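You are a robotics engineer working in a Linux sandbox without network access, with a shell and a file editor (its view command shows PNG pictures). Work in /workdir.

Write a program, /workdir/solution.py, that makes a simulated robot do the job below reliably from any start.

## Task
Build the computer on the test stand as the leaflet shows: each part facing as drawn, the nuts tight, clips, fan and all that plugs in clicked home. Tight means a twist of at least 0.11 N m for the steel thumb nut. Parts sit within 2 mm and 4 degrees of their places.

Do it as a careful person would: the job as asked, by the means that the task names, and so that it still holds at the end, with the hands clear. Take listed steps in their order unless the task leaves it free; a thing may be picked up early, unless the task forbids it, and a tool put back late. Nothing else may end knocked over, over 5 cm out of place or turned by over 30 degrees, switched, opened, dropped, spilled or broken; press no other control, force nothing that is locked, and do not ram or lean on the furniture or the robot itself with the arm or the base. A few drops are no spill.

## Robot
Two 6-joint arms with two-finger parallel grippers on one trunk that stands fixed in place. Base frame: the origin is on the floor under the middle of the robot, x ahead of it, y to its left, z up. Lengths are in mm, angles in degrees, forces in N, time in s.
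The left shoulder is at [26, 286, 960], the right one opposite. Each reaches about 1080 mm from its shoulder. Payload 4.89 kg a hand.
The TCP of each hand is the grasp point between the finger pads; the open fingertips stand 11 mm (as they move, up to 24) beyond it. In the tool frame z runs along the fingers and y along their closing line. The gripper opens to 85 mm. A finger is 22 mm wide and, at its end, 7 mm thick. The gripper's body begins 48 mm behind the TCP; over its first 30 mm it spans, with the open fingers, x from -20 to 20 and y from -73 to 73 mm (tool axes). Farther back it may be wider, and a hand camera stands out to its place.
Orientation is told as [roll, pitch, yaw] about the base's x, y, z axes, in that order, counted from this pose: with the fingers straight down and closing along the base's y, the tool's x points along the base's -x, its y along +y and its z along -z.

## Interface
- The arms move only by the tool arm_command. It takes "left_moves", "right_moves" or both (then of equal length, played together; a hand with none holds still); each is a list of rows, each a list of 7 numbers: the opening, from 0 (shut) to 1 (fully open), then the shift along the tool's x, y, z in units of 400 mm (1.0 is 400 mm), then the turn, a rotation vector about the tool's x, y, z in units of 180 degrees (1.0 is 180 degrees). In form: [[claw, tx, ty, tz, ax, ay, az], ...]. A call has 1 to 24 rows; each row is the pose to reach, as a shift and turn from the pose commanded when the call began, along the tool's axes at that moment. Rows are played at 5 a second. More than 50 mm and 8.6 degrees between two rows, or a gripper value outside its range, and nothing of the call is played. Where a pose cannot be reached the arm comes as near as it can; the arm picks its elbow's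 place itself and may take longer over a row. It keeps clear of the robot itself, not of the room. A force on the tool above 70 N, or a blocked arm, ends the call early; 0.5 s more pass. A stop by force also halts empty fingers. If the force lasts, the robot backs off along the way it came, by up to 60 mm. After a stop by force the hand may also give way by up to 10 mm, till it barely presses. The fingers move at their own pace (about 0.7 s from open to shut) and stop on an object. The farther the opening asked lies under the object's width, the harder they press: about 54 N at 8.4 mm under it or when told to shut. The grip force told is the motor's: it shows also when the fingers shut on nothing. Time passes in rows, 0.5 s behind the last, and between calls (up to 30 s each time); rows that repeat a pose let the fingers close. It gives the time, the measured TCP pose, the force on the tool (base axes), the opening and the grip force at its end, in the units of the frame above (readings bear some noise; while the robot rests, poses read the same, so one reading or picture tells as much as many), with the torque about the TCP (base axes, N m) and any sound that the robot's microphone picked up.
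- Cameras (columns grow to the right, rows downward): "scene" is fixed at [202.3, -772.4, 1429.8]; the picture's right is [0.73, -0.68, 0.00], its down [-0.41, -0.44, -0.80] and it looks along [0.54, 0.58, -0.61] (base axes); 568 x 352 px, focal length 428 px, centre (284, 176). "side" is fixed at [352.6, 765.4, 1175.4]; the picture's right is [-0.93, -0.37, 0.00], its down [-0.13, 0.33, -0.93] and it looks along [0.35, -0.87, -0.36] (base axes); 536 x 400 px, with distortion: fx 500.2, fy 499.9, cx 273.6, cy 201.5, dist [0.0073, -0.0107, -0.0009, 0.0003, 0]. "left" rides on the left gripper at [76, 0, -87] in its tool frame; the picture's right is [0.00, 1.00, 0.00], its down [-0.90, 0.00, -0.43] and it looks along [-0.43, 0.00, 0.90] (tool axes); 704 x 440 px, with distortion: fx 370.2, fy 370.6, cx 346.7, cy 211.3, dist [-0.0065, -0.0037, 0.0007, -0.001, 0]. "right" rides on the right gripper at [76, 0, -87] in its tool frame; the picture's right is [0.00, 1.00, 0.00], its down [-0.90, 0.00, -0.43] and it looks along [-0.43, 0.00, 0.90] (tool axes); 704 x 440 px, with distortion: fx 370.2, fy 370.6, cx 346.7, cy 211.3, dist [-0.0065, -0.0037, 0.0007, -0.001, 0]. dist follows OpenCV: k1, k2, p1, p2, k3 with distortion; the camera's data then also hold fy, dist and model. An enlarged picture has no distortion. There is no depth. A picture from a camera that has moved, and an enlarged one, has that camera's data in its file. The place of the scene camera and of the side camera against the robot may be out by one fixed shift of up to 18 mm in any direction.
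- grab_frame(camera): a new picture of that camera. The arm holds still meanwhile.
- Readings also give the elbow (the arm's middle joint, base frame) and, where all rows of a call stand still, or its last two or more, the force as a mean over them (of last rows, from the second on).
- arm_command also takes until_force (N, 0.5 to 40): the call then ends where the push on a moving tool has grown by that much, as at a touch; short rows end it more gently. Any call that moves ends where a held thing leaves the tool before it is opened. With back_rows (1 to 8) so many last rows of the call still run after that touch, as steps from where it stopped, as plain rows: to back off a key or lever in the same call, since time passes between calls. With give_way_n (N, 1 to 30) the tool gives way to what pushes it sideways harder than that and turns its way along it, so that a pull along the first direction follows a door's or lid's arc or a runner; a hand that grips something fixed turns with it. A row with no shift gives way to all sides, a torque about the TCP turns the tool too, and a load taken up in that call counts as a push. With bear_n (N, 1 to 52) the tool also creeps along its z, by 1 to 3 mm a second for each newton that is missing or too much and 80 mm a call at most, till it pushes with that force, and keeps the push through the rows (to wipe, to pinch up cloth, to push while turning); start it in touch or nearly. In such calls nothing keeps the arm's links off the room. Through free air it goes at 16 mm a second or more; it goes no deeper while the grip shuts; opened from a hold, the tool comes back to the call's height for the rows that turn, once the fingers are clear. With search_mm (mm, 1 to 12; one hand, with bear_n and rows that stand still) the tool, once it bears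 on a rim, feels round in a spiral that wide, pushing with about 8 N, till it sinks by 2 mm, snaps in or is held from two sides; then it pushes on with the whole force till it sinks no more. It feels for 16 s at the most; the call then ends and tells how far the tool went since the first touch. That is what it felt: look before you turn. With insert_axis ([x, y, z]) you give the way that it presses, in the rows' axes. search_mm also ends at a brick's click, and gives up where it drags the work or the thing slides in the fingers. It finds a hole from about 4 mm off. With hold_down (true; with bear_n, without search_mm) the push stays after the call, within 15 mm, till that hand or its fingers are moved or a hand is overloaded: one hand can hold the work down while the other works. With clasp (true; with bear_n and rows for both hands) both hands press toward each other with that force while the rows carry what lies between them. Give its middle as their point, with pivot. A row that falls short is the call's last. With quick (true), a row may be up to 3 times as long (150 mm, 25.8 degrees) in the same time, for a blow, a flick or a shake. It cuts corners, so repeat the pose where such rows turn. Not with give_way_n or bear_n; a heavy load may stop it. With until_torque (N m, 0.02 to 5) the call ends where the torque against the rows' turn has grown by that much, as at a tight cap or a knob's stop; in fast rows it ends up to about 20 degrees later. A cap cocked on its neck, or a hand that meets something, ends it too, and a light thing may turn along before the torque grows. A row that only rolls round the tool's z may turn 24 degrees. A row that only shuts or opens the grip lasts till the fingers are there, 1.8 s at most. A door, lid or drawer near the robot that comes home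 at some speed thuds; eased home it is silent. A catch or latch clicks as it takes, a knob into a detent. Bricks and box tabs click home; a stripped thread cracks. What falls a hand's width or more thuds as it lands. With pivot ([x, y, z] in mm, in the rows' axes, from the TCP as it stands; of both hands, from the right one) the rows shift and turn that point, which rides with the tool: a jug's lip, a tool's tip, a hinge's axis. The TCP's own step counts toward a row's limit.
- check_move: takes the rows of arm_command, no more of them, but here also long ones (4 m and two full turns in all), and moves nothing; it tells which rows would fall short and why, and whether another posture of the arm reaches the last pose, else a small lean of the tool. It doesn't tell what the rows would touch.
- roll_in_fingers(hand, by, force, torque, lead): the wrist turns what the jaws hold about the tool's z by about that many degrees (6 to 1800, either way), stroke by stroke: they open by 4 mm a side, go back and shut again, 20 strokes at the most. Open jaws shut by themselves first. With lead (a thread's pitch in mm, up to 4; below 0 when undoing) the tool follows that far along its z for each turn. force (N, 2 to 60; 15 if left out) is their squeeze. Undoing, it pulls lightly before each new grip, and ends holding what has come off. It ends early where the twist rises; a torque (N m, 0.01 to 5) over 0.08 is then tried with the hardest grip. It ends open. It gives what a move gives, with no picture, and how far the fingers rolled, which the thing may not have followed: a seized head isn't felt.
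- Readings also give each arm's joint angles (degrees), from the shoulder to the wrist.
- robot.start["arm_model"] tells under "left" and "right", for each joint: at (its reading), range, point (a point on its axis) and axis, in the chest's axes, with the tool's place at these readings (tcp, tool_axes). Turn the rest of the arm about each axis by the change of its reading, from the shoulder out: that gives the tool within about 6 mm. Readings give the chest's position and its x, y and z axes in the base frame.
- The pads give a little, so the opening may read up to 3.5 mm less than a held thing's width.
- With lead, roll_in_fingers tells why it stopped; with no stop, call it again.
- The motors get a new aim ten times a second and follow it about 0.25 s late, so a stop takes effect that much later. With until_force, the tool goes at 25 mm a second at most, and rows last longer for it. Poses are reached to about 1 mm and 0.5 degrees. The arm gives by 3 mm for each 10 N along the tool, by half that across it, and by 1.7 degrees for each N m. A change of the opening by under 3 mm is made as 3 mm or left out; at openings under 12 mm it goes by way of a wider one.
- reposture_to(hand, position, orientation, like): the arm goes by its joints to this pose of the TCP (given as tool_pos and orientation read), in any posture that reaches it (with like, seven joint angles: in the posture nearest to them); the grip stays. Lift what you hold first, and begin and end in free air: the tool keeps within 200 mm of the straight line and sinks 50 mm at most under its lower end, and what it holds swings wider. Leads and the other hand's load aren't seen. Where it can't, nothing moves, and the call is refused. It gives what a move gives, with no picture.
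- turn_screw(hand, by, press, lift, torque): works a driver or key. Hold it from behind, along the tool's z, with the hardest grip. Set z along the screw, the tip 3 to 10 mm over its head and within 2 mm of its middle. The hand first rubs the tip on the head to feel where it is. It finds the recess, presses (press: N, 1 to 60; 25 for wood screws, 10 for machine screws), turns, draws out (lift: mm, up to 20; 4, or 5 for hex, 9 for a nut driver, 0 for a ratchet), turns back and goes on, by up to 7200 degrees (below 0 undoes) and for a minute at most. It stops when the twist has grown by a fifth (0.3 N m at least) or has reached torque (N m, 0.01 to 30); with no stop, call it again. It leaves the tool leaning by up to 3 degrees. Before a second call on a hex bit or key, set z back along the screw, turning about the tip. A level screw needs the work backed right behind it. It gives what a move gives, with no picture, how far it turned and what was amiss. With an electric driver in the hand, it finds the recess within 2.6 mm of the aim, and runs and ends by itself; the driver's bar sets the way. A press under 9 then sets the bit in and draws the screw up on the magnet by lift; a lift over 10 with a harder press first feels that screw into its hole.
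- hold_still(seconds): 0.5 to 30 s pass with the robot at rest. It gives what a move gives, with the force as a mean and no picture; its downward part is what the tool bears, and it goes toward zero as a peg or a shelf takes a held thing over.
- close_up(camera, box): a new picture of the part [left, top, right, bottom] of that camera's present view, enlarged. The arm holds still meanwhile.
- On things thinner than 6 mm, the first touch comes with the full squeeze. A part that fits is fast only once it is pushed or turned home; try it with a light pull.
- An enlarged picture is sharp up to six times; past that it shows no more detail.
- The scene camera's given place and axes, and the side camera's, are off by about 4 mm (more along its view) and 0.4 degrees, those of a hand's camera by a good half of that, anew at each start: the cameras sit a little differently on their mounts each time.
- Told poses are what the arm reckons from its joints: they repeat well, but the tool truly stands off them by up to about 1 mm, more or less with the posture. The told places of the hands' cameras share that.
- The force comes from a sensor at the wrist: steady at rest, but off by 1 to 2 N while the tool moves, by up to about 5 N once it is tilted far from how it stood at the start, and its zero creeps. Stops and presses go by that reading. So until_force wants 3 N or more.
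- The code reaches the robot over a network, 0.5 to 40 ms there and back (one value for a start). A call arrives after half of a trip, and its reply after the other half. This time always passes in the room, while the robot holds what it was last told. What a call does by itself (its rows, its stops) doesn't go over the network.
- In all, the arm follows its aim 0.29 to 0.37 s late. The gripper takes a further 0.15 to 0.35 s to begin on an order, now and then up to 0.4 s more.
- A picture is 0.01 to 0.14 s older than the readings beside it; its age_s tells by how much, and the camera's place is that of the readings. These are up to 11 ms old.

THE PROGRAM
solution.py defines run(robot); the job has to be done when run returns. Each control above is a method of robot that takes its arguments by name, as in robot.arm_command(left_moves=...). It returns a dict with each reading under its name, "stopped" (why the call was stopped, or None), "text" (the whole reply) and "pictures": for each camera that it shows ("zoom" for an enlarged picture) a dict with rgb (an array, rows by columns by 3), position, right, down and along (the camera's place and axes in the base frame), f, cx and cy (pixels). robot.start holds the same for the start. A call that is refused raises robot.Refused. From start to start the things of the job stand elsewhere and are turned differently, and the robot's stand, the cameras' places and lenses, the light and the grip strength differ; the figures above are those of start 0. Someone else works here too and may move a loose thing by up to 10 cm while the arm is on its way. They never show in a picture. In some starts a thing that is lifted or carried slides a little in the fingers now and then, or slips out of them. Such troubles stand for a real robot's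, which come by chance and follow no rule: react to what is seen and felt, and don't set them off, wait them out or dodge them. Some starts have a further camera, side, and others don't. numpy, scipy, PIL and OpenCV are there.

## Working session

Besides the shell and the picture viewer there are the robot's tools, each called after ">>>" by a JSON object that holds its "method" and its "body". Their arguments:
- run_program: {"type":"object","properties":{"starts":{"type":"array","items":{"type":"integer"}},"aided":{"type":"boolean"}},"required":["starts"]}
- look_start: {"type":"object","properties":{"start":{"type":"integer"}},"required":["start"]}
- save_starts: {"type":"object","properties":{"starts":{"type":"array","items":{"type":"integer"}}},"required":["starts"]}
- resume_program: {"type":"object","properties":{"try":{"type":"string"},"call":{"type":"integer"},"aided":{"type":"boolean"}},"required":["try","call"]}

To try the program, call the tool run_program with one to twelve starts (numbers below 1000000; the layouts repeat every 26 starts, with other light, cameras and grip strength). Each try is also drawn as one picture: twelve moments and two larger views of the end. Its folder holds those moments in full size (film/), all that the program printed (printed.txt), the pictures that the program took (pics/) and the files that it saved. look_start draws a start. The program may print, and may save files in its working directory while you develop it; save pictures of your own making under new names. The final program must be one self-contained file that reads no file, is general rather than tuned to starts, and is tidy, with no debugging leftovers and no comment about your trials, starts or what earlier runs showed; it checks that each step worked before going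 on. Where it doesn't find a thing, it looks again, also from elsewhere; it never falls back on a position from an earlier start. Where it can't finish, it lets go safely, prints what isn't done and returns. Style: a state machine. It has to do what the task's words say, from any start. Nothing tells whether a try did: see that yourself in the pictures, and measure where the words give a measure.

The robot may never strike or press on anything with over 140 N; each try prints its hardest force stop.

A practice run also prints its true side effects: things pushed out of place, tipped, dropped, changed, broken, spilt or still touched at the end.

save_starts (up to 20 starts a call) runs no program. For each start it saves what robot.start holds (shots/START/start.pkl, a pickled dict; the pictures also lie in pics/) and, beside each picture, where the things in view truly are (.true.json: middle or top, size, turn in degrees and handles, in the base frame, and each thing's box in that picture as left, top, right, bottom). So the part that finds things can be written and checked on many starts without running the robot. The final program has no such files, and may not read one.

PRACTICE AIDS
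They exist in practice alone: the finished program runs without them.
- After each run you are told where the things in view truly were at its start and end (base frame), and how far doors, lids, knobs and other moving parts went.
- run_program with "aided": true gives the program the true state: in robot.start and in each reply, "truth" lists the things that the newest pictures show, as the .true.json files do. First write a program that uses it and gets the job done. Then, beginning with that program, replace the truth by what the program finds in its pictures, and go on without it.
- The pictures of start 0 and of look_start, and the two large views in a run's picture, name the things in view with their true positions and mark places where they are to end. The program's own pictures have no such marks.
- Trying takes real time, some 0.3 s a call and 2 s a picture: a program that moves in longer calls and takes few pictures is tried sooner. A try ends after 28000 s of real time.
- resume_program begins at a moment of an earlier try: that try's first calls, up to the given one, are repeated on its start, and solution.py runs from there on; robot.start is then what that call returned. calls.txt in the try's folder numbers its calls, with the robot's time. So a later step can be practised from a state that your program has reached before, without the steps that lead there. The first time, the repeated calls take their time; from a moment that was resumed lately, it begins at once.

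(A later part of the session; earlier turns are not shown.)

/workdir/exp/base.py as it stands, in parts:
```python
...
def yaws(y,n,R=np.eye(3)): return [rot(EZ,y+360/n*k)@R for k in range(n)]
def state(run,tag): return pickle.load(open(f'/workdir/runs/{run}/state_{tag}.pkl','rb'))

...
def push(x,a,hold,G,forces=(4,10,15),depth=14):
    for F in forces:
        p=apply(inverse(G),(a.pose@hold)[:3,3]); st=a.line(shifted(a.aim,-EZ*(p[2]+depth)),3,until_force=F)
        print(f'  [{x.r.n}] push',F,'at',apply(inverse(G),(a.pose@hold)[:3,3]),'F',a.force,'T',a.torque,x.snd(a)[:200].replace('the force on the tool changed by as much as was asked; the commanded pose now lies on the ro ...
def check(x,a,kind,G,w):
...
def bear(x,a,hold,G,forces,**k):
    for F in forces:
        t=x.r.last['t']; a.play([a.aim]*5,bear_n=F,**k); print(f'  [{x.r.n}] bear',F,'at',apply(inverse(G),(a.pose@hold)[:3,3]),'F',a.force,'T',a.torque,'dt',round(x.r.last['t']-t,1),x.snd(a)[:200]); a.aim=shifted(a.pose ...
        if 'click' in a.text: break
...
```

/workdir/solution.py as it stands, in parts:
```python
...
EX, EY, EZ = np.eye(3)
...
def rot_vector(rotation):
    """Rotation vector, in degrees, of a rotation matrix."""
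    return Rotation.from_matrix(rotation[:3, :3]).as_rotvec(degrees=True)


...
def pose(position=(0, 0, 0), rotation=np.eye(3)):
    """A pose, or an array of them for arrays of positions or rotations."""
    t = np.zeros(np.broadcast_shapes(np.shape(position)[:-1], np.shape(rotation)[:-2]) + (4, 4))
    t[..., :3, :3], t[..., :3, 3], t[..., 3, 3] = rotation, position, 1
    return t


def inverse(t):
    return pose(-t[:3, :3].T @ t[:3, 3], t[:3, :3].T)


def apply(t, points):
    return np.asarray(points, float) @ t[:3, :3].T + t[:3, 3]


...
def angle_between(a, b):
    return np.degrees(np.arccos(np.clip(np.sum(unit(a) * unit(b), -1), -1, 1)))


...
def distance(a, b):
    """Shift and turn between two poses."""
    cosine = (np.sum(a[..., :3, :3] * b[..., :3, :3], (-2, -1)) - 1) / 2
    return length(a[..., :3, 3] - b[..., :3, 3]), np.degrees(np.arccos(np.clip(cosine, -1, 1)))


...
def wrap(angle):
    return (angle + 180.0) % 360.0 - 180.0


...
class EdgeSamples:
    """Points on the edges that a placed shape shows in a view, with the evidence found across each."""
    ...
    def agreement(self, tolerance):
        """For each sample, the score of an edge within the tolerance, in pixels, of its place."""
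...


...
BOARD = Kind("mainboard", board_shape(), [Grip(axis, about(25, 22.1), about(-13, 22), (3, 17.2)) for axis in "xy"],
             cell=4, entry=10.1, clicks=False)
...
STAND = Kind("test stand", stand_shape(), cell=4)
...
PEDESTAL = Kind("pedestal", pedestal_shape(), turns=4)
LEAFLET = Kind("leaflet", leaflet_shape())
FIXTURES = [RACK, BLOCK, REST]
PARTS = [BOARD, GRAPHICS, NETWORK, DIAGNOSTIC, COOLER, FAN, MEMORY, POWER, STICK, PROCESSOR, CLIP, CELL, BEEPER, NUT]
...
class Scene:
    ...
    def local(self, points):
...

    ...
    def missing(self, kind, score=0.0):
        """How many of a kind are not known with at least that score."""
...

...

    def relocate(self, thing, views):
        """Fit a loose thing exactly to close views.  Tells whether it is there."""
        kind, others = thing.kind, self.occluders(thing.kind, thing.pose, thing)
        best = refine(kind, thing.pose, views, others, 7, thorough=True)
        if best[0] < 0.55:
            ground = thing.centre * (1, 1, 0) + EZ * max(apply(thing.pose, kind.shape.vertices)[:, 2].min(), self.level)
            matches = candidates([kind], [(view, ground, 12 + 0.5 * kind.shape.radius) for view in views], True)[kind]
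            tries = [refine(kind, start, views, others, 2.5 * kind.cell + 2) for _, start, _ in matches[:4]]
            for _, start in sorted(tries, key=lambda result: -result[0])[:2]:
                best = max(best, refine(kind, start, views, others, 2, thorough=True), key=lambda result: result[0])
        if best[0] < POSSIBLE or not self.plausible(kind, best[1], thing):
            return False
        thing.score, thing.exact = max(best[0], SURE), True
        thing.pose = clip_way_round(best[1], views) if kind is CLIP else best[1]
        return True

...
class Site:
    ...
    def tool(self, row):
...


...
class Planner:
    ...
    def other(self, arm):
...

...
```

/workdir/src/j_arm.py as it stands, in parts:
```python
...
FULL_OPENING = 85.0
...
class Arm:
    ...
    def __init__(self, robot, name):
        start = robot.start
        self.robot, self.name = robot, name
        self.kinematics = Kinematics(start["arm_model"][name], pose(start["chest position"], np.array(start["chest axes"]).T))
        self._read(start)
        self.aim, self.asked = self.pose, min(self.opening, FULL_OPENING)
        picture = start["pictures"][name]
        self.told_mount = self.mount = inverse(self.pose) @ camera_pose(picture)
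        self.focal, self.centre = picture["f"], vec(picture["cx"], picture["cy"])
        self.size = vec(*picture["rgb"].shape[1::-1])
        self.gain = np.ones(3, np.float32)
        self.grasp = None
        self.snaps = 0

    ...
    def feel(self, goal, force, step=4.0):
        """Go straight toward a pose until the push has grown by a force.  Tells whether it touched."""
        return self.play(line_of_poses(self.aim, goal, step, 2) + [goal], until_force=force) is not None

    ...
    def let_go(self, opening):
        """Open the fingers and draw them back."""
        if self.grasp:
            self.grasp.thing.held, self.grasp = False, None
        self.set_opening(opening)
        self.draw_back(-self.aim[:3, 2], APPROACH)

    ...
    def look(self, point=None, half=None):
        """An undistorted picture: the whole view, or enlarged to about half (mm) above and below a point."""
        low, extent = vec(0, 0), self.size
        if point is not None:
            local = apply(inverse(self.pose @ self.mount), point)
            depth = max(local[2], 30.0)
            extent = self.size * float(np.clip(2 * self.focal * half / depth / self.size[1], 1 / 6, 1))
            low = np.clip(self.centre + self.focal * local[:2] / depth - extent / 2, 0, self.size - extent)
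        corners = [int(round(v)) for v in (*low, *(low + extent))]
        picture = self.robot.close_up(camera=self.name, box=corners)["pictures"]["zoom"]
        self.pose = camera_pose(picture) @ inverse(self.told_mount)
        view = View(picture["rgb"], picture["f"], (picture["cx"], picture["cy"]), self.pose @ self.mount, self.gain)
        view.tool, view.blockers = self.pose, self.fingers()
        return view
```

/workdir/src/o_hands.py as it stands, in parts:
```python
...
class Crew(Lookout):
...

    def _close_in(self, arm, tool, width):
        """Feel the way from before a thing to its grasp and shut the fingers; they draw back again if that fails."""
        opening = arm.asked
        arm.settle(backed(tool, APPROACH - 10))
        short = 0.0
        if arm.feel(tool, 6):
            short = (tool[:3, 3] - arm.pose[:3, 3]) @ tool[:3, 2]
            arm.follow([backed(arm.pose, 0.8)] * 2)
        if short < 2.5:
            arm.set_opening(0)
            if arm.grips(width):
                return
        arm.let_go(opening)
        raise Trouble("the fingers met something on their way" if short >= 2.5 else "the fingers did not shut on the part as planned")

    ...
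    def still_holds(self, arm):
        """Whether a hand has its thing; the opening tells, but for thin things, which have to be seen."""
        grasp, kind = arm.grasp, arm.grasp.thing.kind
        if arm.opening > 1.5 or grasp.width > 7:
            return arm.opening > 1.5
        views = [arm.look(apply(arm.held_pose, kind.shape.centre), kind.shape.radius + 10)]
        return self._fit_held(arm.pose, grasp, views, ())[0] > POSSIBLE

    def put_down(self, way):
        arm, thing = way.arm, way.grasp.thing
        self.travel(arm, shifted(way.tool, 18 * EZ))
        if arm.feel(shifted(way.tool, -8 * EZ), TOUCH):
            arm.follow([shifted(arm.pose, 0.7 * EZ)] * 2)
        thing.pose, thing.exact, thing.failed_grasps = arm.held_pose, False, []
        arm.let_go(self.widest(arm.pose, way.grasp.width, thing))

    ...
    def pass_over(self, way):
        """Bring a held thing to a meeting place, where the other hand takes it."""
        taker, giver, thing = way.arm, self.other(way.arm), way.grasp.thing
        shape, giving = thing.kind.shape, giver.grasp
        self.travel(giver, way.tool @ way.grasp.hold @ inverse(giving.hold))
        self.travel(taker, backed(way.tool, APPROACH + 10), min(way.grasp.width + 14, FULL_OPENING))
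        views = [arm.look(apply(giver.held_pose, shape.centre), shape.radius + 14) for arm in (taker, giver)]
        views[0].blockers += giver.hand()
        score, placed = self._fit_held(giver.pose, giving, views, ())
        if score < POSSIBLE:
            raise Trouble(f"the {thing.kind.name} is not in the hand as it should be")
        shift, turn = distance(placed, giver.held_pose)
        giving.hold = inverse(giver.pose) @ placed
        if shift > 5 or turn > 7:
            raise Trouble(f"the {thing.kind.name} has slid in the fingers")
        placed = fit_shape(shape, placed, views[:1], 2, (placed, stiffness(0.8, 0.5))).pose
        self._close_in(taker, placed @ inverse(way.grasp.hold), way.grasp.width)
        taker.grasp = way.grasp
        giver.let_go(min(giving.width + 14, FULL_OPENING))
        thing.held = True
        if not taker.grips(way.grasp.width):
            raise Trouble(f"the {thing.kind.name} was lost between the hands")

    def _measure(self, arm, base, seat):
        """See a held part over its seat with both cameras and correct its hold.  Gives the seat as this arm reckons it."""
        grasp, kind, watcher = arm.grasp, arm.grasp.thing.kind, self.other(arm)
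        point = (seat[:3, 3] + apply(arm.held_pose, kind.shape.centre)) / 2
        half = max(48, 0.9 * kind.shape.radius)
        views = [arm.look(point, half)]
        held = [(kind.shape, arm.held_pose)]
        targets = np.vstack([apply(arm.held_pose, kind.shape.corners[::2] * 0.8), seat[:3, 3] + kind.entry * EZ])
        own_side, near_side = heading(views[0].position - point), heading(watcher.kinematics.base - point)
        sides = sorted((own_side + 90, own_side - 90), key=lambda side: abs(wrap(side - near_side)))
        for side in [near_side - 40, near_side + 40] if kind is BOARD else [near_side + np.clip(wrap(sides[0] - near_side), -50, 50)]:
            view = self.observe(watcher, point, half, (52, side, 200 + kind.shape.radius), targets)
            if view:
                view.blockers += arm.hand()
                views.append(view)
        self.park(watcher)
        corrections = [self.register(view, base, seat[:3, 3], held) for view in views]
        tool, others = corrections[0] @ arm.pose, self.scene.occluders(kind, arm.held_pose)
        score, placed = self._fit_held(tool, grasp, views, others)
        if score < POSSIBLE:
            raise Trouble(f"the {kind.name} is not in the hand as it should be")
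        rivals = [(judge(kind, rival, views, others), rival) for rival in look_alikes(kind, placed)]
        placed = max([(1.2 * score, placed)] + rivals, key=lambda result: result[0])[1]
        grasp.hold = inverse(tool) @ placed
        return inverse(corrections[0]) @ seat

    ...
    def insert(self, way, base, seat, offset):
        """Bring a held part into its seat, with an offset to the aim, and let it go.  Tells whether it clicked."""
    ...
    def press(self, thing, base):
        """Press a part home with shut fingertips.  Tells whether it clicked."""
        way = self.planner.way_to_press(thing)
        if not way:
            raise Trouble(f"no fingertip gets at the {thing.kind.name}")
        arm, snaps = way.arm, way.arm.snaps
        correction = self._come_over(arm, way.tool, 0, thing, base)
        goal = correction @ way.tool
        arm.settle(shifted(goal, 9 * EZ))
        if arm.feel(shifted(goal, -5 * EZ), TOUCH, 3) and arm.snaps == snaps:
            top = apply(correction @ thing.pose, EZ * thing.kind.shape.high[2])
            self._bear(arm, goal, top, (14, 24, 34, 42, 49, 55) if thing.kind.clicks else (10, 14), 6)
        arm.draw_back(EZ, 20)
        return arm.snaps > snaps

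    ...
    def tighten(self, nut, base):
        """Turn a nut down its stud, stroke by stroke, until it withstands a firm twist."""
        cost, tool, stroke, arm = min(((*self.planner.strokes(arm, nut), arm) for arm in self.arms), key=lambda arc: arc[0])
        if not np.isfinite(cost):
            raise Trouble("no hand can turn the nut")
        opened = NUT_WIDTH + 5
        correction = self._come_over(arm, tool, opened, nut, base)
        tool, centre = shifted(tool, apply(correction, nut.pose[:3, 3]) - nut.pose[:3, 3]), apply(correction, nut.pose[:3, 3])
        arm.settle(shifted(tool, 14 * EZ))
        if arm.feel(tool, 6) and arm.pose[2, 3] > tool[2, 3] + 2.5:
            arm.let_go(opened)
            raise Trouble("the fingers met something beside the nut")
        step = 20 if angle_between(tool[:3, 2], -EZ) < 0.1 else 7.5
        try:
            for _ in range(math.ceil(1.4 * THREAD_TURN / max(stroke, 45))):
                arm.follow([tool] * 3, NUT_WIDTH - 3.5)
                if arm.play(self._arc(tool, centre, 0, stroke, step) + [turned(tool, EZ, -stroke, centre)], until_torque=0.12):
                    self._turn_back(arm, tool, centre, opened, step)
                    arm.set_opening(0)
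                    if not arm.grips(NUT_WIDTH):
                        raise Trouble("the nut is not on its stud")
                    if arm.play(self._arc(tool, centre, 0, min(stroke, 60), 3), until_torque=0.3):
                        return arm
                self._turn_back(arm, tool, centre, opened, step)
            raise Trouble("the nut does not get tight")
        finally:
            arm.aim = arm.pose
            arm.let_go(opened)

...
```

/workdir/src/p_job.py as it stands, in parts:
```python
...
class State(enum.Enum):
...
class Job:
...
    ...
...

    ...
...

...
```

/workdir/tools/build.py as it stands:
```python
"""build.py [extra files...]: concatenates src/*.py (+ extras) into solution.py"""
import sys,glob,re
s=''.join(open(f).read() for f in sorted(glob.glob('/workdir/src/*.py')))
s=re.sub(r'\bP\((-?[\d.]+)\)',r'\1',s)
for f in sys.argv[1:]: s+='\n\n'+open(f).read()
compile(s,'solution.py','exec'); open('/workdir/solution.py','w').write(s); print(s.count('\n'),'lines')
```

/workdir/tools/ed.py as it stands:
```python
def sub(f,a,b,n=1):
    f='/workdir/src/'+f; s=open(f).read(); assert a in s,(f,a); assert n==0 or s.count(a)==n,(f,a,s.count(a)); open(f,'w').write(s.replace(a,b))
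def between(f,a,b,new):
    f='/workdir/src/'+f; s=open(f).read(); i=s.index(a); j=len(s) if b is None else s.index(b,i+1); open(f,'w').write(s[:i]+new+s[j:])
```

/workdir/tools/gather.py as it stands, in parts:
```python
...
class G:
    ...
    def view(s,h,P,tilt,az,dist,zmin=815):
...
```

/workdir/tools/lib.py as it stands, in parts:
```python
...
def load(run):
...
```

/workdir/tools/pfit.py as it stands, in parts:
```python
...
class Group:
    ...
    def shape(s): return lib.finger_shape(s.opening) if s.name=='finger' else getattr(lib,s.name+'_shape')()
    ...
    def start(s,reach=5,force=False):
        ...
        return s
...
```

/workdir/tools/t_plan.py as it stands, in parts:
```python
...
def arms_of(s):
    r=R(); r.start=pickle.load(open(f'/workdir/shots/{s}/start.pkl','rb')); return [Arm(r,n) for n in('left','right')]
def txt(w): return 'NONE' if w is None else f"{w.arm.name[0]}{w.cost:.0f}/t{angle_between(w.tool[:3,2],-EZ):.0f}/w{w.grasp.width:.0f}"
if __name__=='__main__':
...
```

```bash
    CHOOSE = enum.auto()
    SEARCH = enum.auto()
    LOCATE = enum.auto()
    PICK = enum.auto()
    CARRY = enum.auto()
    PASS = enum.auto()
    PUT_DOWN = enum.auto()
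    INSERT = enum.auto()
    PRESS = enum.auto()
    TIGHTEN = enum.auto()
    CHECK = enum.auto()
    RECOVER = enum.auto()
    FINISH = enum.auto()
    DONE = enum.auto()


class Job:
    """Goes through the leaflet's steps.  Each state is the method of its name and gives the next state."""

    def __init__(self, robot):
        self.robot = robot
        self.arms = [Arm(robot, "left"), Arm(robot, "right")]
        self.crew = self.scene = None
        self.step = 0
        self.thing = self.way = self.hint = None
        self.aside = self.clicked = False
        self.setbacks = self.searches = self.insertions = self.presses = 0

    def run(self, state=State.CALIBRATE):
        while state is not State.DONE:
            try:
                state = getattr(self, state.name.lower())()
            except (Trouble, self.robot.Refused) as trouble:
                print(f"{state.name.lower()}: {trouble}")
                self.setbacks += 1
                state = State.DONE if state is State.FINISH else State.FINISH if self.setbacks > MOST_SETBACKS else State.RECOVER

    @property
    def kind(self):
        return STEPS[self.step][0]

    @property
    def base(self):
        """What the present step's part goes onto."""
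        return self.scene.stand if self.kind is BOARD else self.scene.of_kind(BOARD)[0]

    @property
    def seat(self):
        return self.base.pose @ STEPS[self.step][1]

    def _lose(self, thing, place):
        """Forget a thing that is not where it was thought to be, and look for it round a place."""
        self.scene.things.remove(thing)
        if thing.score < SURE:
            self.scene.false_sightings.append((thing.kind, thing.centre))
        self.thing, self.hint = None, place
        return State.SEARCH

    def _unseat(self):
        """Take the part that failed in its seat for a loose thing again."""
        self.thing.seat, self.thing.exact, self.presses = None, False, 0
        raise Trouble(f"the {self.kind.name} is not in its seat")

    def calibrate(self):
        stand = look_for_stand(self.arms, vec(-40, -5, 30) + 12 * (self.setbacks % 3 - 1) * bool(self.setbacks))
        if stand is None:
            raise Trouble("the test stand is not in sight")
        self.scene = Scene(stand)
        crew = Crew(self.arms, self.scene)
        crew.calibrate_cameras()
        self.crew = crew
        return State.SURVEY

    def survey(self):
        middle = self.scene.stand.pose[:3, 3] + 10 * EZ
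        sights = self.crew.survey(0, 0, 0) + self.crew.sweep([middle], 30, 0, 255)
        self.scene.discover(sights, [BOARD] + FIXTURES + PARTS[1:])
        self.scene.discover(sights, PARTS, True)
        self.scene.find_pedestal(sights)
        return State.CHOOSE

    def choose(self):
        """Pick the thing to deal with: all parts have to be known, and the seat free, before the mainboard covers the stand."""
        if self.step == len(STEPS) or self.setbacks > MOST_SETBACKS:
            return State.FINISH
        loose = [thing for thing in self.scene.things if thing.loose]
        wanted = PARTS if self.kind is BOARD and self.searches < 2 else [self.kind]
        parts = [thing for thing in loose if thing.kind is self.kind]
        doubtful = [thing for thing in loose if thing.score < SURE and thing.kind in wanted]
        if doubtful:
            self.thing = doubtful[0]
            return State.CHOOSE if self.crew.locate(self.thing) else self._lose(self.thing, self.thing.centre)
        if not parts or (wanted is PARTS and any(self.scene.missing(kind) for kind in PARTS)):
            return State.SEARCH
        part = min(parts, key=lambda thing: length(thing.centre - self.seat[:3, 3]) + 200 * len(thing.failed_grasps))
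        low, high = self.kind.shape.low - 14, self.kind.shape.high + 14
        floor = self.base.pose[2, 3] - self.seat[2, 3]
        room = Boxes.at([((low[0], high[0]), (low[1], high[1]), (floor + 1, high[2] + 40))], self.seat)
        self.thing = (self.scene.loose_in(room, part) + [part])[0]
        self.aside = self.thing is not part
        return State.LOCATE

    def search(self):
        """Look for missing things: round the last hint, else over the whole bench from ever new sides."""
        if self.hint is not None:
            place, self.hint = self.hint * (1, 1, 0) + (self.scene.level + 6) * EZ, None
            sights = self.crew.sweep([place], 18, 70, 290) + self.crew.sweep([place], 18, -70, 290)
        elif self.searches < len(SEARCHES):
            sights = self.crew.survey(*SEARCHES[self.searches])
            self.searches += 1
        else:
            print(f"no {self.kind.name} was found")
            return State.FINISH
        self.scene.discover(sights, FIXTURES + PARTS, True)
        return State.CHOOSE

    def locate(self):
        """Find the chosen thing exactly, and a way to take it up; what lies on it or too near goes aside first."""
        thing, planner = self.thing, self.crew.planner
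        if not self.crew.locate(thing):
            self.setbacks += thing.score >= SURE
            return self._lose(thing, thing.centre)
        cover = self.scene.lying_on(thing)
        if not cover:
            self.way = (None if self.aside else planner.way_to_seat(thing, self.seat)) or planner.way_aside(thing)
            if self.way:
                return State.PICK
        self.setbacks += 1
        self.thing, self.aside = cover or self.scene.nearest_loose(thing), True
        if not self.thing or self.setbacks > MOST_SETBACKS:
            raise Trouble(f"no hand gets at the {thing.kind.name}")
        return State.LOCATE

    def pick(self):
        self.crew.pick(self.way)
        self.insertions = 0
        return State.CARRY

    def carry(self):
        """Decide where the held thing goes: into its seat, to the other hand, or down on the bench."""
        arm, planner = self.crew.holder, self.crew.planner
        if not self.aside and self.insertions < len(AIM_OFFSETS):
            direct = planner.way_in(arm, arm.grasp, self.seat)
            passable = self.kind is not BOARD and not (direct and direct.cost < AWKWARD)
            self.way = cheapest([direct, planner.way_over(arm, self.seat) if passable else None])
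            if self.way:
                return State.INSERT if self.way is direct else State.PASS
        self.way = planner.way_down(arm, arm.grasp, self.thing.pose, None if self.aside else self.seat)
        if not self.way:
            raise Trouble(f"there is no free spot for the {self.thing.kind.name}")
        return State.PUT_DOWN

    def pass_over(self):
        self.insertions += 1
        self.crew.pass_over(self.way)
        self.insertions -= 1
        return State.CARRY

    def put_down(self):
        self.crew.put_down(self.way)
        self.setbacks += not self.aside
        return State.CHOOSE

    def insert(self):
        offset = self.seat[:3, :2] @ AIM_OFFSETS[self.insertions]
        self.insertions += 1
        self.clicked = self.crew.insert(self.way, self.base, self.seat, offset)
        if self.kind is BOARD:
            self.hint = self.thing.centre
        self.thing.pose = self.thing.seat = self.seat
        return State.TIGHTEN if self.kind is NUT else State.CHECK

    def press(self):
        self.presses += 1
        self.clicked = self.crew.press(self.thing, self.base)
        self.way = None
        return State.CHECK

    def tighten(self):
        self.presses += 1
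        self.way.arm = self.crew.tighten(self.thing, self.base)
        self.clicked = True
        return State.CHECK

    def check(self):
        """See that the part sits in its seat, from where the hand is and, in doubt, from two sides."""
        needs_click = (self.kind.clicks or self.kind is NUT) and not self.clicked
        for arm in [self.way.arm] * bool(self.way) + [None]:
            sideways, height, turn = self.crew.seat_error(self.thing, self.base, arm)
            home = sideways < 1.6 and height < 1.2 and turn < 3
            if home:
                break
        if home and (not needs_click or (self.presses >= 2 and height < 0.5 and self.kind is not NUT)):
            print(f"{self.kind.name} fitted")
            self.step += 1
            self.thing = None
            self.setbacks = self.searches = self.presses = 0
            return State.CHOOSE if self.hint is None else State.SEARCH
        if sideways < 2.5 and turn < 10 and height < self.kind.entry - 1 and self.presses < 3:
            return State.TIGHTEN if self.kind is NUT else State.PRESS
        return self._unseat()

    def recover(self):
        """Get the hands clear and find out what they hold."""
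        if not self.crew:
            return State.CALIBRATE
        for arm in sorted(self.arms, key=lambda arm: bool(arm.grasp)):
            arm.aim = arm.pose
            if arm.grasp:
                arm.draw_back(EZ, 10 + arm.grasp.thing.kind.entry)
            elif arm.asked < FULL_OPENING:
                arm.let_go(min(max(arm.asked, arm.opening + 6), FULL_OPENING))
        arm = self.crew.holder
        if arm and self.crew.still_holds(arm):
            return State.CARRY
        if arm:
            place, arm.grasp = apply(arm.held_pose, self.thing.kind.shape.centre), None
            return self._lose(self.thing, place)
        if self.thing and self.thing.seat is not None:
            self.way, self.clicked = None, self.clicked and self.kind is not NUT
            return State.CHECK
        return State.CHOOSE if len(self.scene.things) > 2 else State.SURVEY

    def finish(self):
        """Lay down what is still held, take the hands clear and tell what is not done."""
        if self.step < len(STEPS):
            print("not done: " + ", ".join(kind.name for kind, _ in STEPS[self.step:]))
        arm = self.crew and self.crew.holder
        way = arm and self.crew.planner.way_down(arm, arm.grasp, self.thing.pose)
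        if way:
            self.crew.put_down(way)
        for arm in self.arms if self.crew else ():
            self.crew.park(arm)
        return State.DONE


def run(robot):
    Job(robot).run()
EOF
sed -i 's/    PASS = enum/    PASS_OVER = enum/; s/State\.PASS\b/State.PASS_OVER/' src/p_job.py
cat > /tmp/e.py <<'EOF'
import sys; sys.path.insert(0,'tools')
from ed import *
sub('k_travel.py','def home_posture(swing=-20.0):','def home_posture(swing=HOME_SWING):')
sub('k_travel.py','CRUISE_HEIGHT = 62.0\n','CRUISE_HEIGHT = 62.0\nHOME_SWING = -20.0\n')
between('i_scene.py','    def fit_leaflet(','def find_stand(','''    def nearest_loose(self, thing):
        """The loose thing that lies nearest to a thing, if it is within a hand's width."""
        gaps = {other: other.boxes().gaps(thing.boxes(), 40)[0] for other in self.things if other.loose and other is not thing}
        return min((other for other in gaps if gaps[other] < 40), key=gaps.get, default=None)

    def find_pedestal(self, sights):
        """The processor's pedestal is under it if that lies high with nothing else to bear it; else it shows."""
        for processor in self.of_kind(PROCESSOR):
            under = pose(processor.centre * (1, 1, 0) + self.level * EZ, rot(EZ, heading(processor.pose[:3, 0])))
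            if processor.pose[2, 3] > self.level + 8 and self.plausible(PEDESTAL, under, processor):
                self.things.append(Thing(PEDESTAL, under))
        self.discover(sights, [PEDESTAL])

    def fit_leaflet(self, views):
        start = self.stand.pose @ LEAFLET_BY_STAND
        prior = start, stiffness((15, 5, 0.3), (0.3, 0.2, 2), self.stand.pose)
        self.leaflet.pose = fit_shape(LEAFLET.shape, start, views, 16, prior, budget=100, finest=2).pose


''')
EOF
python /tmp/e.py; python tools/build.py; cat tools/t_leaf2.py | head -30
```

```text
2775 lines
from t_det import *
for s in (0,4,7,9,13,22):
    d=prep(s); S=d['stand']; V=[v for v in d['views'] if v.tag[0] in 'sch']; sift=cv2.SIFT_create(1500); F=[sift.detectAndCompute(cv2.cvtColor(v.rgb,cv2.COLOR_RGB2GRAY),None) for v in V]; P=[]
    for i,j in itertools.combinations(range(len(V)),2):
        if length(V[i].position-V[j].position)<80: continue
        M=[m for m,n in cv2.BFMatcher().knnMatch(F[i][1],F[j][1],k=2) if m.distance<.7*n.distance]
        for m in M:
            a=unit(V[i].rays(vec(*F[i][0][m.queryIdx].pt))); b=unit(V[j].rays(vec(*F[j][0][m.trainIdx].pt)))
            t=np.linalg.lstsq(np.c_[a,-b],V[j].position-V[i].position,rcond=None)[0]; p,q=V[i].position+a*t[0],V[j].position+b*t[1]
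            if length(p-q)<1.2 and angle_between(a,b)>15 and min(t)>50: P.append(apply(inverse(S),(p+q)/2))
    P=np.array(P); P=P[(abs(P[:,0])<260)&(P[:,1]>110)&(P[:,1]<330)&(P[:,2]>8)]; k=np.ones(len(P),bool)
    for tol in (40,20,8,4,3):
        c=np.linalg.lstsq(np.c_[np.ones(len(P)),P[:,0],P[:,2]][k],P[k,1],rcond=None)[0]; k=abs(np.c_[np.ones(len(P)),P[:,0],P[:,2]]@c-P[:,1])<tol
    print(s,len(P),k.sum(),np.round(c,3),np.round(P[k].min(0)),np.round(P[k].max(0)))
    if s in (0,4):
        ims=[]
        n=unit(vec(0,c[2],1)); xs,hs=np.meshgrid(np.arange(-260,260.),np.arange(380,-20,-1.)); G=apply(S,np.stack([xs,c[0]+hs*n[1],hs*n[2]],-1))
        for v in V:
            px,dep=v.project(G); ok=v.holds(px)&(dep>0)&~v.behind_fingers(px)
            if ok.mean()>.3: ims.append((ok.mean(),cv2.remap(v.rgb[:,:,::-1].copy(),px.astype(np.float32),None,1)*ok[...,None].astype(np.uint8)))
        if s==0: mont([i for _,i in sorted(ims,key=lambda x:-x[0])[:3]],W+'v/a.png',3,1,list('abc'))
```

```bash
cd /workdir; ls runs/026_start0 runs/026_start0/pics | head -30; ls runs/025_start0/pics | wc -l; tail -3 runs/026_start0/calls.txt; du -sh runs/026_start0; grep -h "stopped\|heard" -r runs/02*/printed.txt | cut -c1-250 | sed 's/.*grip//' | cut -c1-200 | tail -5
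```

```text
runs/026_start0:
calls.txt
film
film.png
o001_see.jpg
o002_see.jpg
o003_see.jpg
o004_see.jpg
o005_see.jpg
o006_see.jpg
o007_see.jpg
pics
printed.txt
solution.py

runs/026_start0/pics:
440_zoom.json
440_zoom.png
445_zoom.json
445_zoom.png
449_zoom.json
449_zoom.png
453_zoom.json
453_zoom.png
455_zoom.json
455_zoom.png
459_zoom.json
459_zoom.png
461_zoom.json
461_zoom.png
52
408 872.5 s close_up
409 874.3 s arm_command
410 874.3 s close_up
8.0M	runs/026_start0
  [314] bear 25 at [ 0.12 -0.57  0.96] F [-3.9 -2.  23.7] T [-0.01  0.19 -0.02] dt 1.6 heard: snap
  [344] push 6 at [-0.53  0.01 16.81] F [-1.  -0.2  0.3] T [0.04 0.08 0.  ] stopped in row 3 (right hand): 
  [348] bear 35 at [-0.54 -0.5   2.22] F [-14.1  -2.1  27.6] T [0.13 0.22 0.04] dt 1.6 heard: snap
  [376] push 6 at [ 0.24 -0.16  3.01] F [ 1.4 -0.6  1.2] T [0.08 0.09 0.01] stopped in row 5 (right hand): 
  [378] bear 16 at [0.37 0.73 1.6 ] F [-2.8 -4.1 17.2] T [0.02 0.12 0.02] dt 1.6 heard: snap
```

```bash
cd /workdir; cat > /tmp/e.py <<'EOF'
import sys; sys.path.insert(0,'tools')
from ed import *
sub('j_arm.py','''            self.grasp.thing.held, self.grasp = False, None
''','''            thing = self.grasp.thing
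            thing.pose, thing.held, thing.exact, self.grasp = self.held_pose, False, False, None
''')
sub('o_hands.py','''        taker.grasp = way.grasp
        giver.let_go(min(giving.width + 14, FULL_OPENING))
        thing.held = True
''','''        giver.grasp, taker.grasp = None, way.grasp
        giver.let_go(min(giving.width + 14, FULL_OPENING))
''')
sub('o_hands.py','''        thing.pose, thing.exact, thing.failed_grasps = arm.held_pose, False, []
''','''        thing.failed_grasps = []
''')
sub('p_job.py','''        self.clicked = self.crew.insert(self.way, self.base, self.seat, offset)
        if self.kind is BOARD:
            self.hint = self.thing.centre
''','''        self.hint = self.thing.centre if self.kind is BOARD else None
        self.clicked = self.crew.insert(self.way, self.base, self.seat, offset)
''')
EOF
python /tmp/e.py
cat > exp/wrap.py <<'EOF'
import pickle,time,re,sys,os,traceback,io,resource,builtins
import warnings; warnings.simplefilter('ignore')
np.set_printoptions(suppress=True,linewidth=200,precision=1)
class D: log=None; n=0; t=0; shots=0; job=None; truth=[]; out='.'; stop_step=99; stop_call=10**9; draw=True
KINDS={k.name:k for k in PARTS+FIXTURES+[STAND,PEDESTAL,LEAFLET]}
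def L(*a): builtins.print(f'[{D.n}]',*a,file=D.log or sys.stdout,flush=True)
def print(*a): L('>>',*a)
def eul(T): return np.round(Rotation.from_matrix(T[:3,:3]).as_euler('xyz',degrees=True),1)
def show(T): return f'{np.round(T[:3,3],1)}{eul(T)}'
def loc(T): return show(inverse(D.job.scene.stand.pose)@T)
class Halt(BaseException): pass
class Rec:
    def __init__(s,robot): s.r=robot; s.start=robot.start; s.Refused=robot.Refused; s.f=open('replies.pkl','wb')
    def __getattr__(s,name):
        f=getattr(s.r,name)
        def call(**k):
            try: rep=f(**k)
            except s.Refused as e: L('REFUSED',name,e); pickle.dump((-1,name,str(e)),s.f); raise
            D.n+=1; D.t=rep.get('t',D.t); D.truth=rep.get('truth',D.truth)
            r=dict(rep,pictures={c:dict(p,rgb=cv2.imencode('.png',p['rgb'],[16,1])[1]) for c,p in rep['pictures'].items()} if name=='close_up' else {})
            pickle.dump((D.n,name,r),s.f); s.f.flush()
            if rep.get('stopped') and not ('until_force' in k or 'until_torque' in k) or rep.get('stopped') and 'as was asked' not in rep['stopped']: L('STOP',rep['stopped'][:200])
            for l in rep['text'].splitlines():
                if not re.match('t:|left_|right_|chest|stopped|truth|picture|zoom',l): L('TXT',l[:160])
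            if 'pictures' in rep and name!='close_up' and rep['pictures']: L('extra pictures',list(rep['pictures']))
            return rep
        return call
def overlay(view,bodies,gamma=0.75):
    im=(255*np.clip((view.rgb*view.gain)[:,:,::-1]/255.,0,1)**gamma).astype(np.uint8)
    for k,(sh,T) in enumerate(bodies):
        s=EdgeSamples(sh,T,view,0.3,[b for j,b in enumerate(bodies) if j!=k],budget=1000)
        if not s.count: continue
        for p,g in zip(s.pixels,s.agreement(1.5)):
            x,y=int(round(p[0])),int(round(p[1]))
            if 0<=y<im.shape[0] and 0<=x<im.shape[1]: im[y,x]=(0,255,0) if g>0.25 else (0,0,255)
    return im
def shot(tag,views,bodies=()):
    if not D.draw: return
    os.makedirs(D.out+'/o',exist_ok=True); D.shots+=1
    cv2.imwrite(f'{D.out}/o/{D.n:04d}_{D.shots%100:02d}_{tag.replace(" ","_")}.jpg',np.hstack([cv2.resize(overlay(v,list(bodies)),(704,440)) for v in views]),[1,88])
def hook(cls,name,after=None,before=None):
    raw=cls.__dict__[name] if isinstance(cls,type) else cls[name]; static=isinstance(raw,staticmethod); f=raw.__func__ if static else raw
    def g(*a,**k):
        x=before(*a,**k) if before else None
        r=f(*a,**k)
        if after: after(r,x,*a,**k)
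        return r
    if isinstance(cls,type): setattr(cls,name,staticmethod(g) if static else g)
    else: cls[name]=g
def wtxt(w): return 'NONE' if w is None else f"{w.arm.name[0]}{w.cost:.0f}/t{angle_between(w.tool[:3,2],-EZ):.0f}"+(f"/w{w.grasp.width:.0f} in part {show(inverse(w.grasp.hold))}" if w.grasp else '')
def true_err(thing):
    c=[t for t in D.truth if thing.kind.name.split()[-1] in t['name'] and 'centre' in t]
    return np.round(min((thing.centre-t['centre'] for t in c),key=length),1) if c else ''
def a_reloc(r,x,sc,thing,views):
    L('  relocate',thing.kind.name,r,f'{thing.score:.2f}',loc(thing.pose),'moved',np.round(thing.centre-x,1),'err',true_err(thing)); shot('loc_'+thing.kind.name,views,[thing.body])
hook(Scene,'relocate',a_reloc,lambda sc,t,v:t.centre)
def a_disc(r,x,sc,sights,kinds,*a):
    L('  discovered',[(t.kind.name,round(float(t.score),2),np.round(sc.local(t.centre)).astype(int).tolist()) for t in sc.things if t not in x],'missing',[k.name for k in PARTS if sc.missing(k)])
    if len(sights)<4 and sights: shot('search',[s[0] for s in sights],[t.body for t in sc.things if t not in x])
hook(Scene,'discover',a_disc,lambda sc,*a:list(sc.things))
hook(Scene,'fit_leaflet',lambda r,x,sc,v:L('  stand',show(sc.stand.pose),'leaflet',loc(sc.leaflet.pose)))
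hook(globals(),'calibrate',lambda r,x,arm,p,s,*a:L('  calib',arm.name,len(s),show(inverse(arm.told_mount)@arm.mount),'stand',show(r),'gain',np.round(arm.gain*100)))
def a_held(r,x,tool,grasp,views,others):
    L('  held',len(views),f'{r[0]:.2f}','change in tool',np.r_[(inverse(tool)@r[1])[:3,3]-grasp.hold[:3,3]],rot_vector(inverse(tool)@r[1]@inverse(grasp.hold))); shot('held_'+grasp.thing.kind.name,views,[(grasp.thing.kind.shape,r[1])]+list(others))
hook(Crew,'_fit_held',a_held)
hook(Lookout,'register',lambda r,x,c,view,base,point,held=():L('  register',np.round(apply(r,point)-point,1),rot_vector(r)))
hook(Lookout,'observe',lambda r,x,c,arm,*a,**k:r or L('  NO VIEW',arm.name))
def b_bear(arm,goal,point,forces,most): L('  touch at',arm.pose[:3,3]-goal[:3,3],'F',arm.force); D.bear=goal
def a_bear(r,x,arm,goal,*a): L('  left',round(float(r),1),'F',arm.force); D.bear=None
hook(Crew,'_bear',a_bear,b_bear); D.bear=None
def a_play(r,x,arm,poses,openings=None,**k):
    if D.bear is not None: L('    at',arm.pose[:3,3]-D.bear[:3,3],rot_vector(arm.pose@inverse(D.bear)),'F',arm.force)
    if 'until_force' in k: L('  feel',k,bool(r),arm.pose[:3,3]-poses[-1][:3,3],'F',arm.force)
    if 'until_torque' in k: D.strokes=getattr(D,'strokes',0)+1
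    if 'until_torque' in k and (r or k['until_torque']>.2): L('  stroke',D.strokes,k,bool(r),'short',round(float(distance(arm.pose,poses[-1])[1])),'op',arm.opening); D.strokes=0
hook(Arm,'play',a_play)
hook(Arm,'grips',lambda r,x,arm,w:L('  grips',r,arm.opening,round(w,1)))
hook(Arm,'settle',lambda r,x,arm,g:L('  settle',arm.pose[:3,3]-g[:3,3],rot_vector(arm.pose@inverse(g))))
hook(Arm,'look',lambda r,x,arm,*a:setattr(D,'view',r))
def a_seat(r,x,c,thing,base,arm=None): L('  seat error',np.round(r,1)); shot('seat_'+thing.kind.name,[D.view],[thing.body,base.body])
hook(Crew,'seat_error',a_seat)
def b_close(c,arm,tool,width):
    w=D.job.way; L('  pregrasp',np.round(tool[:3,3]-w.tool[:3,3],1),'open',round(arm.asked,1)); shot('pre_'+w.grasp.thing.kind.name,[D.view],[(w.grasp.thing.kind.shape,tool@w.grasp.hold)])
hook(Crew,'_close_in',None,b_close)
for _n in('way_to_seat','way_aside','way_over','way_to_press'): hook(Planner,_n,lambda r,x,*a,_n=_n:L('  '+_n,wtxt(r),f'{time.process_time()-x:.1f}s'),lambda *a:time.process_time())
hook(Planner,'strokes',lambda r,x,p,arm,nut:L('  strokes',arm.name,round(r[0],1),r[2],'tilt',round(float(angle_between(r[1][:3,2],-EZ)))))
class Pk(pickle.Pickler):
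    def persistent_id(s,o):
        if isinstance(o,Kind): return 'K'+o.name
        if o is D.job.robot: return 'R'
        if isinstance(o,type) and o.__module__==Job.__module__: return 'C'+o.__name__
        if type(o).__name__=='method': return None
def loader(f,robot):
    class U(pickle.Unpickler):
        def persistent_load(s,p): return robot if p=='R' else KINDS[p[1:]] if p[0]=='K' else globals()[p[1:]]
    return U(open(f,'rb')).load()
def flat(o,seen=None): return o
import copyreg
def _make(name): return object.__new__(globals()[name])
def b_state(name):
    def b(job):
        D.job=job; L(name.upper(),job.thing.kind.name if job.thing else '',f'step {job.step} t={D.t:.0f} cpu={time.process_time():.0f}',wtxt(job.way) if name in('insert','put_down') else '')
        if name in('choose','carry','tighten','locate') and D.out=='.':
            os.makedirs('ck',exist_ok=True); Pk(open(f'ck/{D.n:04d}_{name}.pkl','wb')).dump((job,name,D.n))
        if job.step>=D.stop_step or D.n>=D.stop_call: raise Halt()
    return b
for _s in State:
    if _s is not State.DONE: hook(Job,_s.name.lower(),None,b_state(_s.name.lower()))
def run(robot):
    D.log=open('log.txt','w'); t0=time.time(); cfg={}
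    if os.path.exists('/workdir/cfg.py'): exec(open('/workdir/cfg.py').read(),cfg)
    D.stop_step=cfg.get('stop_step',99); robot=Rec(robot)
    try:
        if cfg.get('resume') and robot.start['t']>0:
            job,name,D.n=loader('/workdir/runs/'+cfg['resume'],robot); D.job=job; job.run(State[name.upper()])
        else:
            pickle.dump(robot.start,open('start.pkl','wb')); D.job=Job(robot); D.job.run()
    except Halt: pass
    except Exception: L(traceback.format_exc()); builtins.print(traceback.format_exc()[-500:])
    builtins.print(f'step {D.job.step} calls {D.n} t {D.t:.0f} real {time.time()-t0:.0f} cpu {time.process_time():.0f} mem {resource.getrusage(0).ru_maxrss//1024}')
EOF
python - <<'EOF'
import re
s=open('/workdir/exp/wrap.py').read()
s=s.replace('''def flat(o,seen=None): return o
import copyreg
def _make(name): return object.__new__(globals()[name])
''','')
s=s.replace('''        if type(o).__name__=='method': return None
''','''    def reducer_override(s,o):
        if type(o).__module__==Job.__module__ and not isinstance(o,type) and hasattr(o,'__dict__') and type(o).__name__!='function': return object.__new__,(type(o),),o.__dict__
        return NotImplemented
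''')
open('/workdir/exp/wrap.py','w').write(s)
EOF
echo "stop_step=3" > cfg.py; python tools/build.py exp/wrap.py; export OMP_NUM_THREADS=1; python - <<'EOF'
import pickle,types
g={'__name__':'solx'}; exec(compile(open('/workdir/solution.py').read(),'s','exec'),g)
class R: pass
r=R(); r.start=pickle.load(open('/workdir/shots/0/start.pkl','rb'))
j=g['Job'](r); g['D'].job=j; j.scene=g['Scene'](g['pose']()); j.crew=g['Crew'](j.arms,j.scene)
g['Pk'](open('/tmp/x.pkl','wb')).dump((j,'a',1)); k=g['loader']('/tmp/x.pkl',r)[0]; print(k.crew.other(k.arms[0]).name,k.scene.stand.kind is g['STAND'])
EOF
```

```text
2895 lines
right True
```

>>> {"method": "run_program", "body": {"starts": [0,2], "aided": true}}

```text
start 0: the program ran to its end; ended at 38 s after 22 calls; force stops 0; side effects: none; picture: runs/027_start0/film.png
truly, at the start (base frame, mm): mainboard middle [836.0, 263.0, 766.0], turned 94.0 degrees; processor middle [699.0, 20.0, 756.0], turned 1.0 degrees; finned cooler middle [685.0, -168.0, 758.0], turned 89.0 degrees; steel thumb nut middle [649.0, 299.0, 745.0], turned 78.0 degrees; steel thumb nut middle [627.0, -105.0, 745.0], turned 45.0 degrees; steel thumb nut middle [637.0, 115.0, 745.0], turned 32.0 degrees; steel thumb nut middle [632.0, -62.0, 745.0], turned 166.0 degrees; storage stick middle [693.0, -298.0, 745.0], turned -86.0 degrees; cooler clip middle [807.0, -142.0, 752.0], turned 101.0 degrees; cooler clip middle [638.0, 160.0, 746.0], turned 169.0 degrees; cooler fan middle [676.0, -454.0, 747.0], turned 30.0 degrees; desktop memory module middle [890.0, -453.0, 764.0], turned -90.0 degrees; desktop memory module middle [890.0, -491.0, 764.0], turned -90.0 degrees; power module middle [924.0, -538.0, 745.0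], turned -109.0 degrees; network card middle [1029.0, -461.0, 744.0], turned -151.0 degrees; graphics card middle [719.0, -553.0, 748.0], turned -20.0 degrees
truly, at the end (base frame, mm): mainboard middle [836.0, 263.0, 766.0], turned 94.0 degrees; processor middle [699.0, 20.0, 756.0], turned 1.0 degrees; finned cooler middle [685.0, -168.0, 758.0], turned 89.0 degrees; steel thumb nut middle [649.0, 299.0, 745.0], turned 78.0 degrees; steel thumb nut middle [627.0, -105.0, 745.0], turned 45.0 degrees; steel thumb nut middle [637.0, 115.0, 745.0], turned 32.0 degrees; steel thumb nut middle [632.0, -62.0, 745.0], turned 166.0 degrees; storage stick middle [693.0, -298.0, 745.0], turned -86.0 degrees; cooler clip middle [807.0, -142.0, 752.0], turned 101.0 degrees; cooler clip middle [638.0, 160.0, 746.0], turned 169.0 degrees; cooler fan middle [676.0, -454.0, 747.0], turned 30.0 degrees; desktop memory module middle [890.0, -453.0, 764.0], turned -90.0 degrees; desktop memory module middle [890.0, -491.0, 764.0], turned -90.0 degrees; power module middle [924.0, -538.0, 745.0], turned -109.0 degrees; network card middle [1029.0, -461.0, 744.0], turned -151.0 degrees; graphics card middle [719.0, -553.0, 748.0], turned -20.0 degrees
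^^^^^^^^^^^^^^
  File "solution.py", line 2821, in g
    r=f(*a,**k)
  File "solution.py", line 2202, in observe
    return arm.look(point, half)
           ~~~~~~~~^^^^^^^^^^^^^
  File "solution.py", line 2821, in g
    r=f(*a,**k)
  File "solution.py", line 1715, in look
    extent = self.size * float(np.clip(2 * self.focal * half / depth / self.size[1], 1 / 6, 1))
                                       ~~~~~~~~~~~~~~~^~~~~~
TypeError: unsupported operand type(s) for *: 'float' and 'NoneType'

step 0 calls 22 t 38 real 32 cpu 2 mem 156

start 2: the program ran to its end; ended at 37 s after 22 calls; force stops 0; side effects: none; picture: runs/027_start2/film.png
truly, at the start (base frame, mm): mainboard middle [885.0, 155.0, 769.0], turned -90.0 degrees; processor middle [690.0, 4.0, 756.0], turned -3.0 degrees; finned cooler middle [663.0, -100.0, 758.0], turned -90.0 degrees; steel thumb nut middle [887.0, -117.0, 751.0], turned 159.0 degrees; steel thumb nut middle [767.0, 187.0, 745.0], turned -64.0 degrees; steel thumb nut middle [684.0, 327.0, 745.0], turned -120.0 degrees; steel thumb nut middle [627.0, 28.0, 745.0], turned 48.0 degrees; storage stick middle [701.0, -306.0, 745.0], turned -92.0 degrees; cooler clip middle [750.0, 29.0, 746.0], turned 65.0 degrees; cooler clip middle [768.0, 233.0, 746.0], turned -136.0 degrees; cooler fan middle [675.0, -208.0, 747.0], turned 158.0 degrees; desktop memory module middle [890.0, -453.0, 764.0], turned -90.0 degrees; desktop memory module middle [890.0, -491.0, 764.0], turned -90.0 degrees; power module middle [662.0, -407.0, 745.0], turned 160.0 degrees; network card middle [670.0, -545.0, 744.0], turned 176.0 degrees; graphics card middle [816.0, -142.0, 754.0], turned 93.0 degrees
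truly, at the end (base frame, mm): mainboard middle [885.0, 155.0, 769.0], turned -90.0 degrees; processor middle [690.0, 4.0, 756.0], turned -3.0 degrees; finned cooler middle [663.0, -100.0, 758.0], turned -90.0 degrees; steel thumb nut middle [887.0, -117.0, 751.0], turned 159.0 degrees; steel thumb nut middle [767.0, 187.0, 745.0], turned -64.0 degrees; steel thumb nut middle [684.0, 327.0, 745.0], turned -120.0 degrees; steel thumb nut middle [627.0, 28.0, 745.0], turned 48.0 degrees; storage stick middle [701.0, -306.0, 745.0], turned -92.0 degrees; cooler clip middle [750.0, 29.0, 746.0], turned 65.0 degrees; cooler clip middle [768.0, 233.0, 746.0], turned -136.0 degrees; cooler fan middle [675.0, -208.0, 747.0], turned 158.0 degrees; desktop memory module middle [890.0, -453.0, 764.0], turned -90.0 degrees; desktop memory module middle [890.0, -491.0, 764.0], turned -90.0 degrees; power module middle [662.0, -407.0, 745.0], turned 160.0 degrees; network card middle [670.0, -545.0, 744.0], turned 176.0 degrees; graphics card middle [816.0, -142.0, 754.0], turned 93.0 degrees
^^^^^^^^^^^^^^
  File "solution.py", line 2821, in g
    r=f(*a,**k)
  File "solution.py", line 2202, in observe
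    return arm.look(point, half)
           ~~~~~~~~^^^^^^^^^^^^^
  File "solution.py", line 2821, in g
    r=f(*a,**k)
  File "solution.py", line 1715, in look
    extent = self.size * float(np.clip(2 * self.focal * half / depth / self.size[1], 1 / 6, 1))
                                       ~~~~~~~~~~~~~~~^~~~~~
TypeError: unsupported operand type(s) for *: 'float' and 'NoneType'

step 0 calls 22 t 37 real 31 cpu 2 mem 160
```

```bash
cd /workdir; sed -i 's/        if point is not None:\n            local/XX/' src/j_arm.py; python - <<'EOF'
import sys; sys.path.insert(0,'tools')
from ed import *
sub('j_arm.py','        if point is not None:\n','        if half is not None:\n')
EOF
python tools/build.py exp/wrap.py; python -m pyflakes solution.py 2>/dev/null | head; cat runs/027_start0/log.txt | head -20 | cut -c1-200
```

```text
2895 lines
[0] CALIBRATE  step 0 t=0 cpu=0 
[1] TXT left joints allow a turn about the tool's z of: [170.0, -170.0]
[2] TXT right joints allow a turn about the tool's z of: [170.0, -170.0]
[3] TXT left joints allow a turn about the tool's z of: [170.0, -170.0]
[4] TXT 0.98 times; it has an f, cx and cy of its own
[5] TXT left joints allow a turn about the tool's z of: [170.0, -170.0]
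[6] TXT 0.98 times; it has an f, cx and cy of its own
[7] TXT left joints allow a turn about the tool's z of: [170.0, -170.0]
[8] TXT 0.98 times; it has an f, cx and cy of its own
[9] TXT left joints allow a turn about the tool's z of: [170.0, -170.0]
[10] TXT right joints allow a turn about the tool's z of: [170.0, -170.0]
[11] TXT 0.98 times; it has an f, cx and cy of its own
[12] TXT right joints allow a turn about the tool's z of: [170.0, -170.0]
[13] TXT 0.98 times; it has an f, cx and cy of its own
[14] TXT right joints allow a turn about the tool's z of: [170.0, -170.0]
[15] TXT 0.98 times; it has an f, cx and cy of its own
[16] TXT right joints allow a turn about the tool's z of: [170.0, -170.0]
[17] TXT left joints allow a turn about the tool's z of: [170.0, -170.0]
[18] TXT 2.32 times; it has an f, cx and cy of its own
[19] TXT left joints allow a turn about the tool's z of: [170.0, -170.0]
```

>>> {"method": "run_program", "body": {"starts": [0], "aided": true}}

```text
start 0: the program ran to its end; ended at 223 s after 115 calls; force stops 0; side effects: wd board is still touched; picture: runs/028_start0/film.png
truly, at the start (base frame, mm): mainboard middle [836.0, 263.0, 766.0], turned 94.0 degrees; processor middle [699.0, 20.0, 756.0], turned 1.0 degrees; finned cooler middle [685.0, -168.0, 758.0], turned 89.0 degrees; steel thumb nut middle [649.0, 299.0, 745.0], turned 78.0 degrees; steel thumb nut middle [627.0, -105.0, 745.0], turned 45.0 degrees; steel thumb nut middle [637.0, 115.0, 745.0], turned 32.0 degrees; steel thumb nut middle [632.0, -62.0, 745.0], turned 166.0 degrees; storage stick middle [693.0, -298.0, 745.0], turned -86.0 degrees; cooler clip middle [807.0, -142.0, 752.0], turned 101.0 degrees; cooler clip middle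 [638.0, 160.0, 746.0], turned 169.0 degrees; cooler fan middle [676.0, -454.0, 747.0], turned 30.0 degrees; desktop memory module middle [890.0, -453.0, 764.0], turned -90.0 degrees; desktop memory module middle [890.0, -491.0, 764.0], turned -90.0 degrees; power module middle [924.0, -538.0, 745.0], turned -109.0 degrees; network card middle [1029.0, -461.0, 744.0], turned -151.0 degrees; graphics card middle [719.0, -553.0, 748.0], turned -20.0 degrees
truly, at the end (base frame, mm): mainboard middle [836.0, 263.0, 932.0], turned 94.0 degrees; processor middle [699.0, 20.0, 756.0], turned 1.0 degrees; finned cooler middle [685.0, -168.0, 758.0], turned 89.0 degrees; steel thumb nut middle [649.0, 299.0, 745.0], turned 78.0 degrees; steel thumb nut middle [627.0, -105.0, 745.0], turned 45.0 degrees; steel thumb nut middle [637.0, 115.0, 745.0], turned 32.0 degrees; steel thumb nut middle [632.0, -62.0, 745.0], turned 166.0 degrees; storage stick middle [693.0, -298.0, 745.0], turned -86.0 degrees; cooler clip middle [729.0, 93.0, 759.0], turned 120.0 degrees; cooler clip middle [638.0, 160.0, 746.0], turned 169.0 degrees; cooler fan middle [676.0, -454.0, 747.0], turned 30.0 degrees; desktop memory module middle [890.0, -453.0, 764.0], turned -90.0 degrees; desktop memory module middle [890.0, -491.0, 764.0], turned -90.0 degrees; power module middle [924.0, -538.0, 745.0], turned -109.0 degrees; network card middle [1029.0, -461.0, 744.0], turned -151.0 degrees; graphics card middle [719.0, -553.0, 748.0], turned -20.0 degrees
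step 0 calls 115 t 223 real 201 cpu 16 mem 228
```

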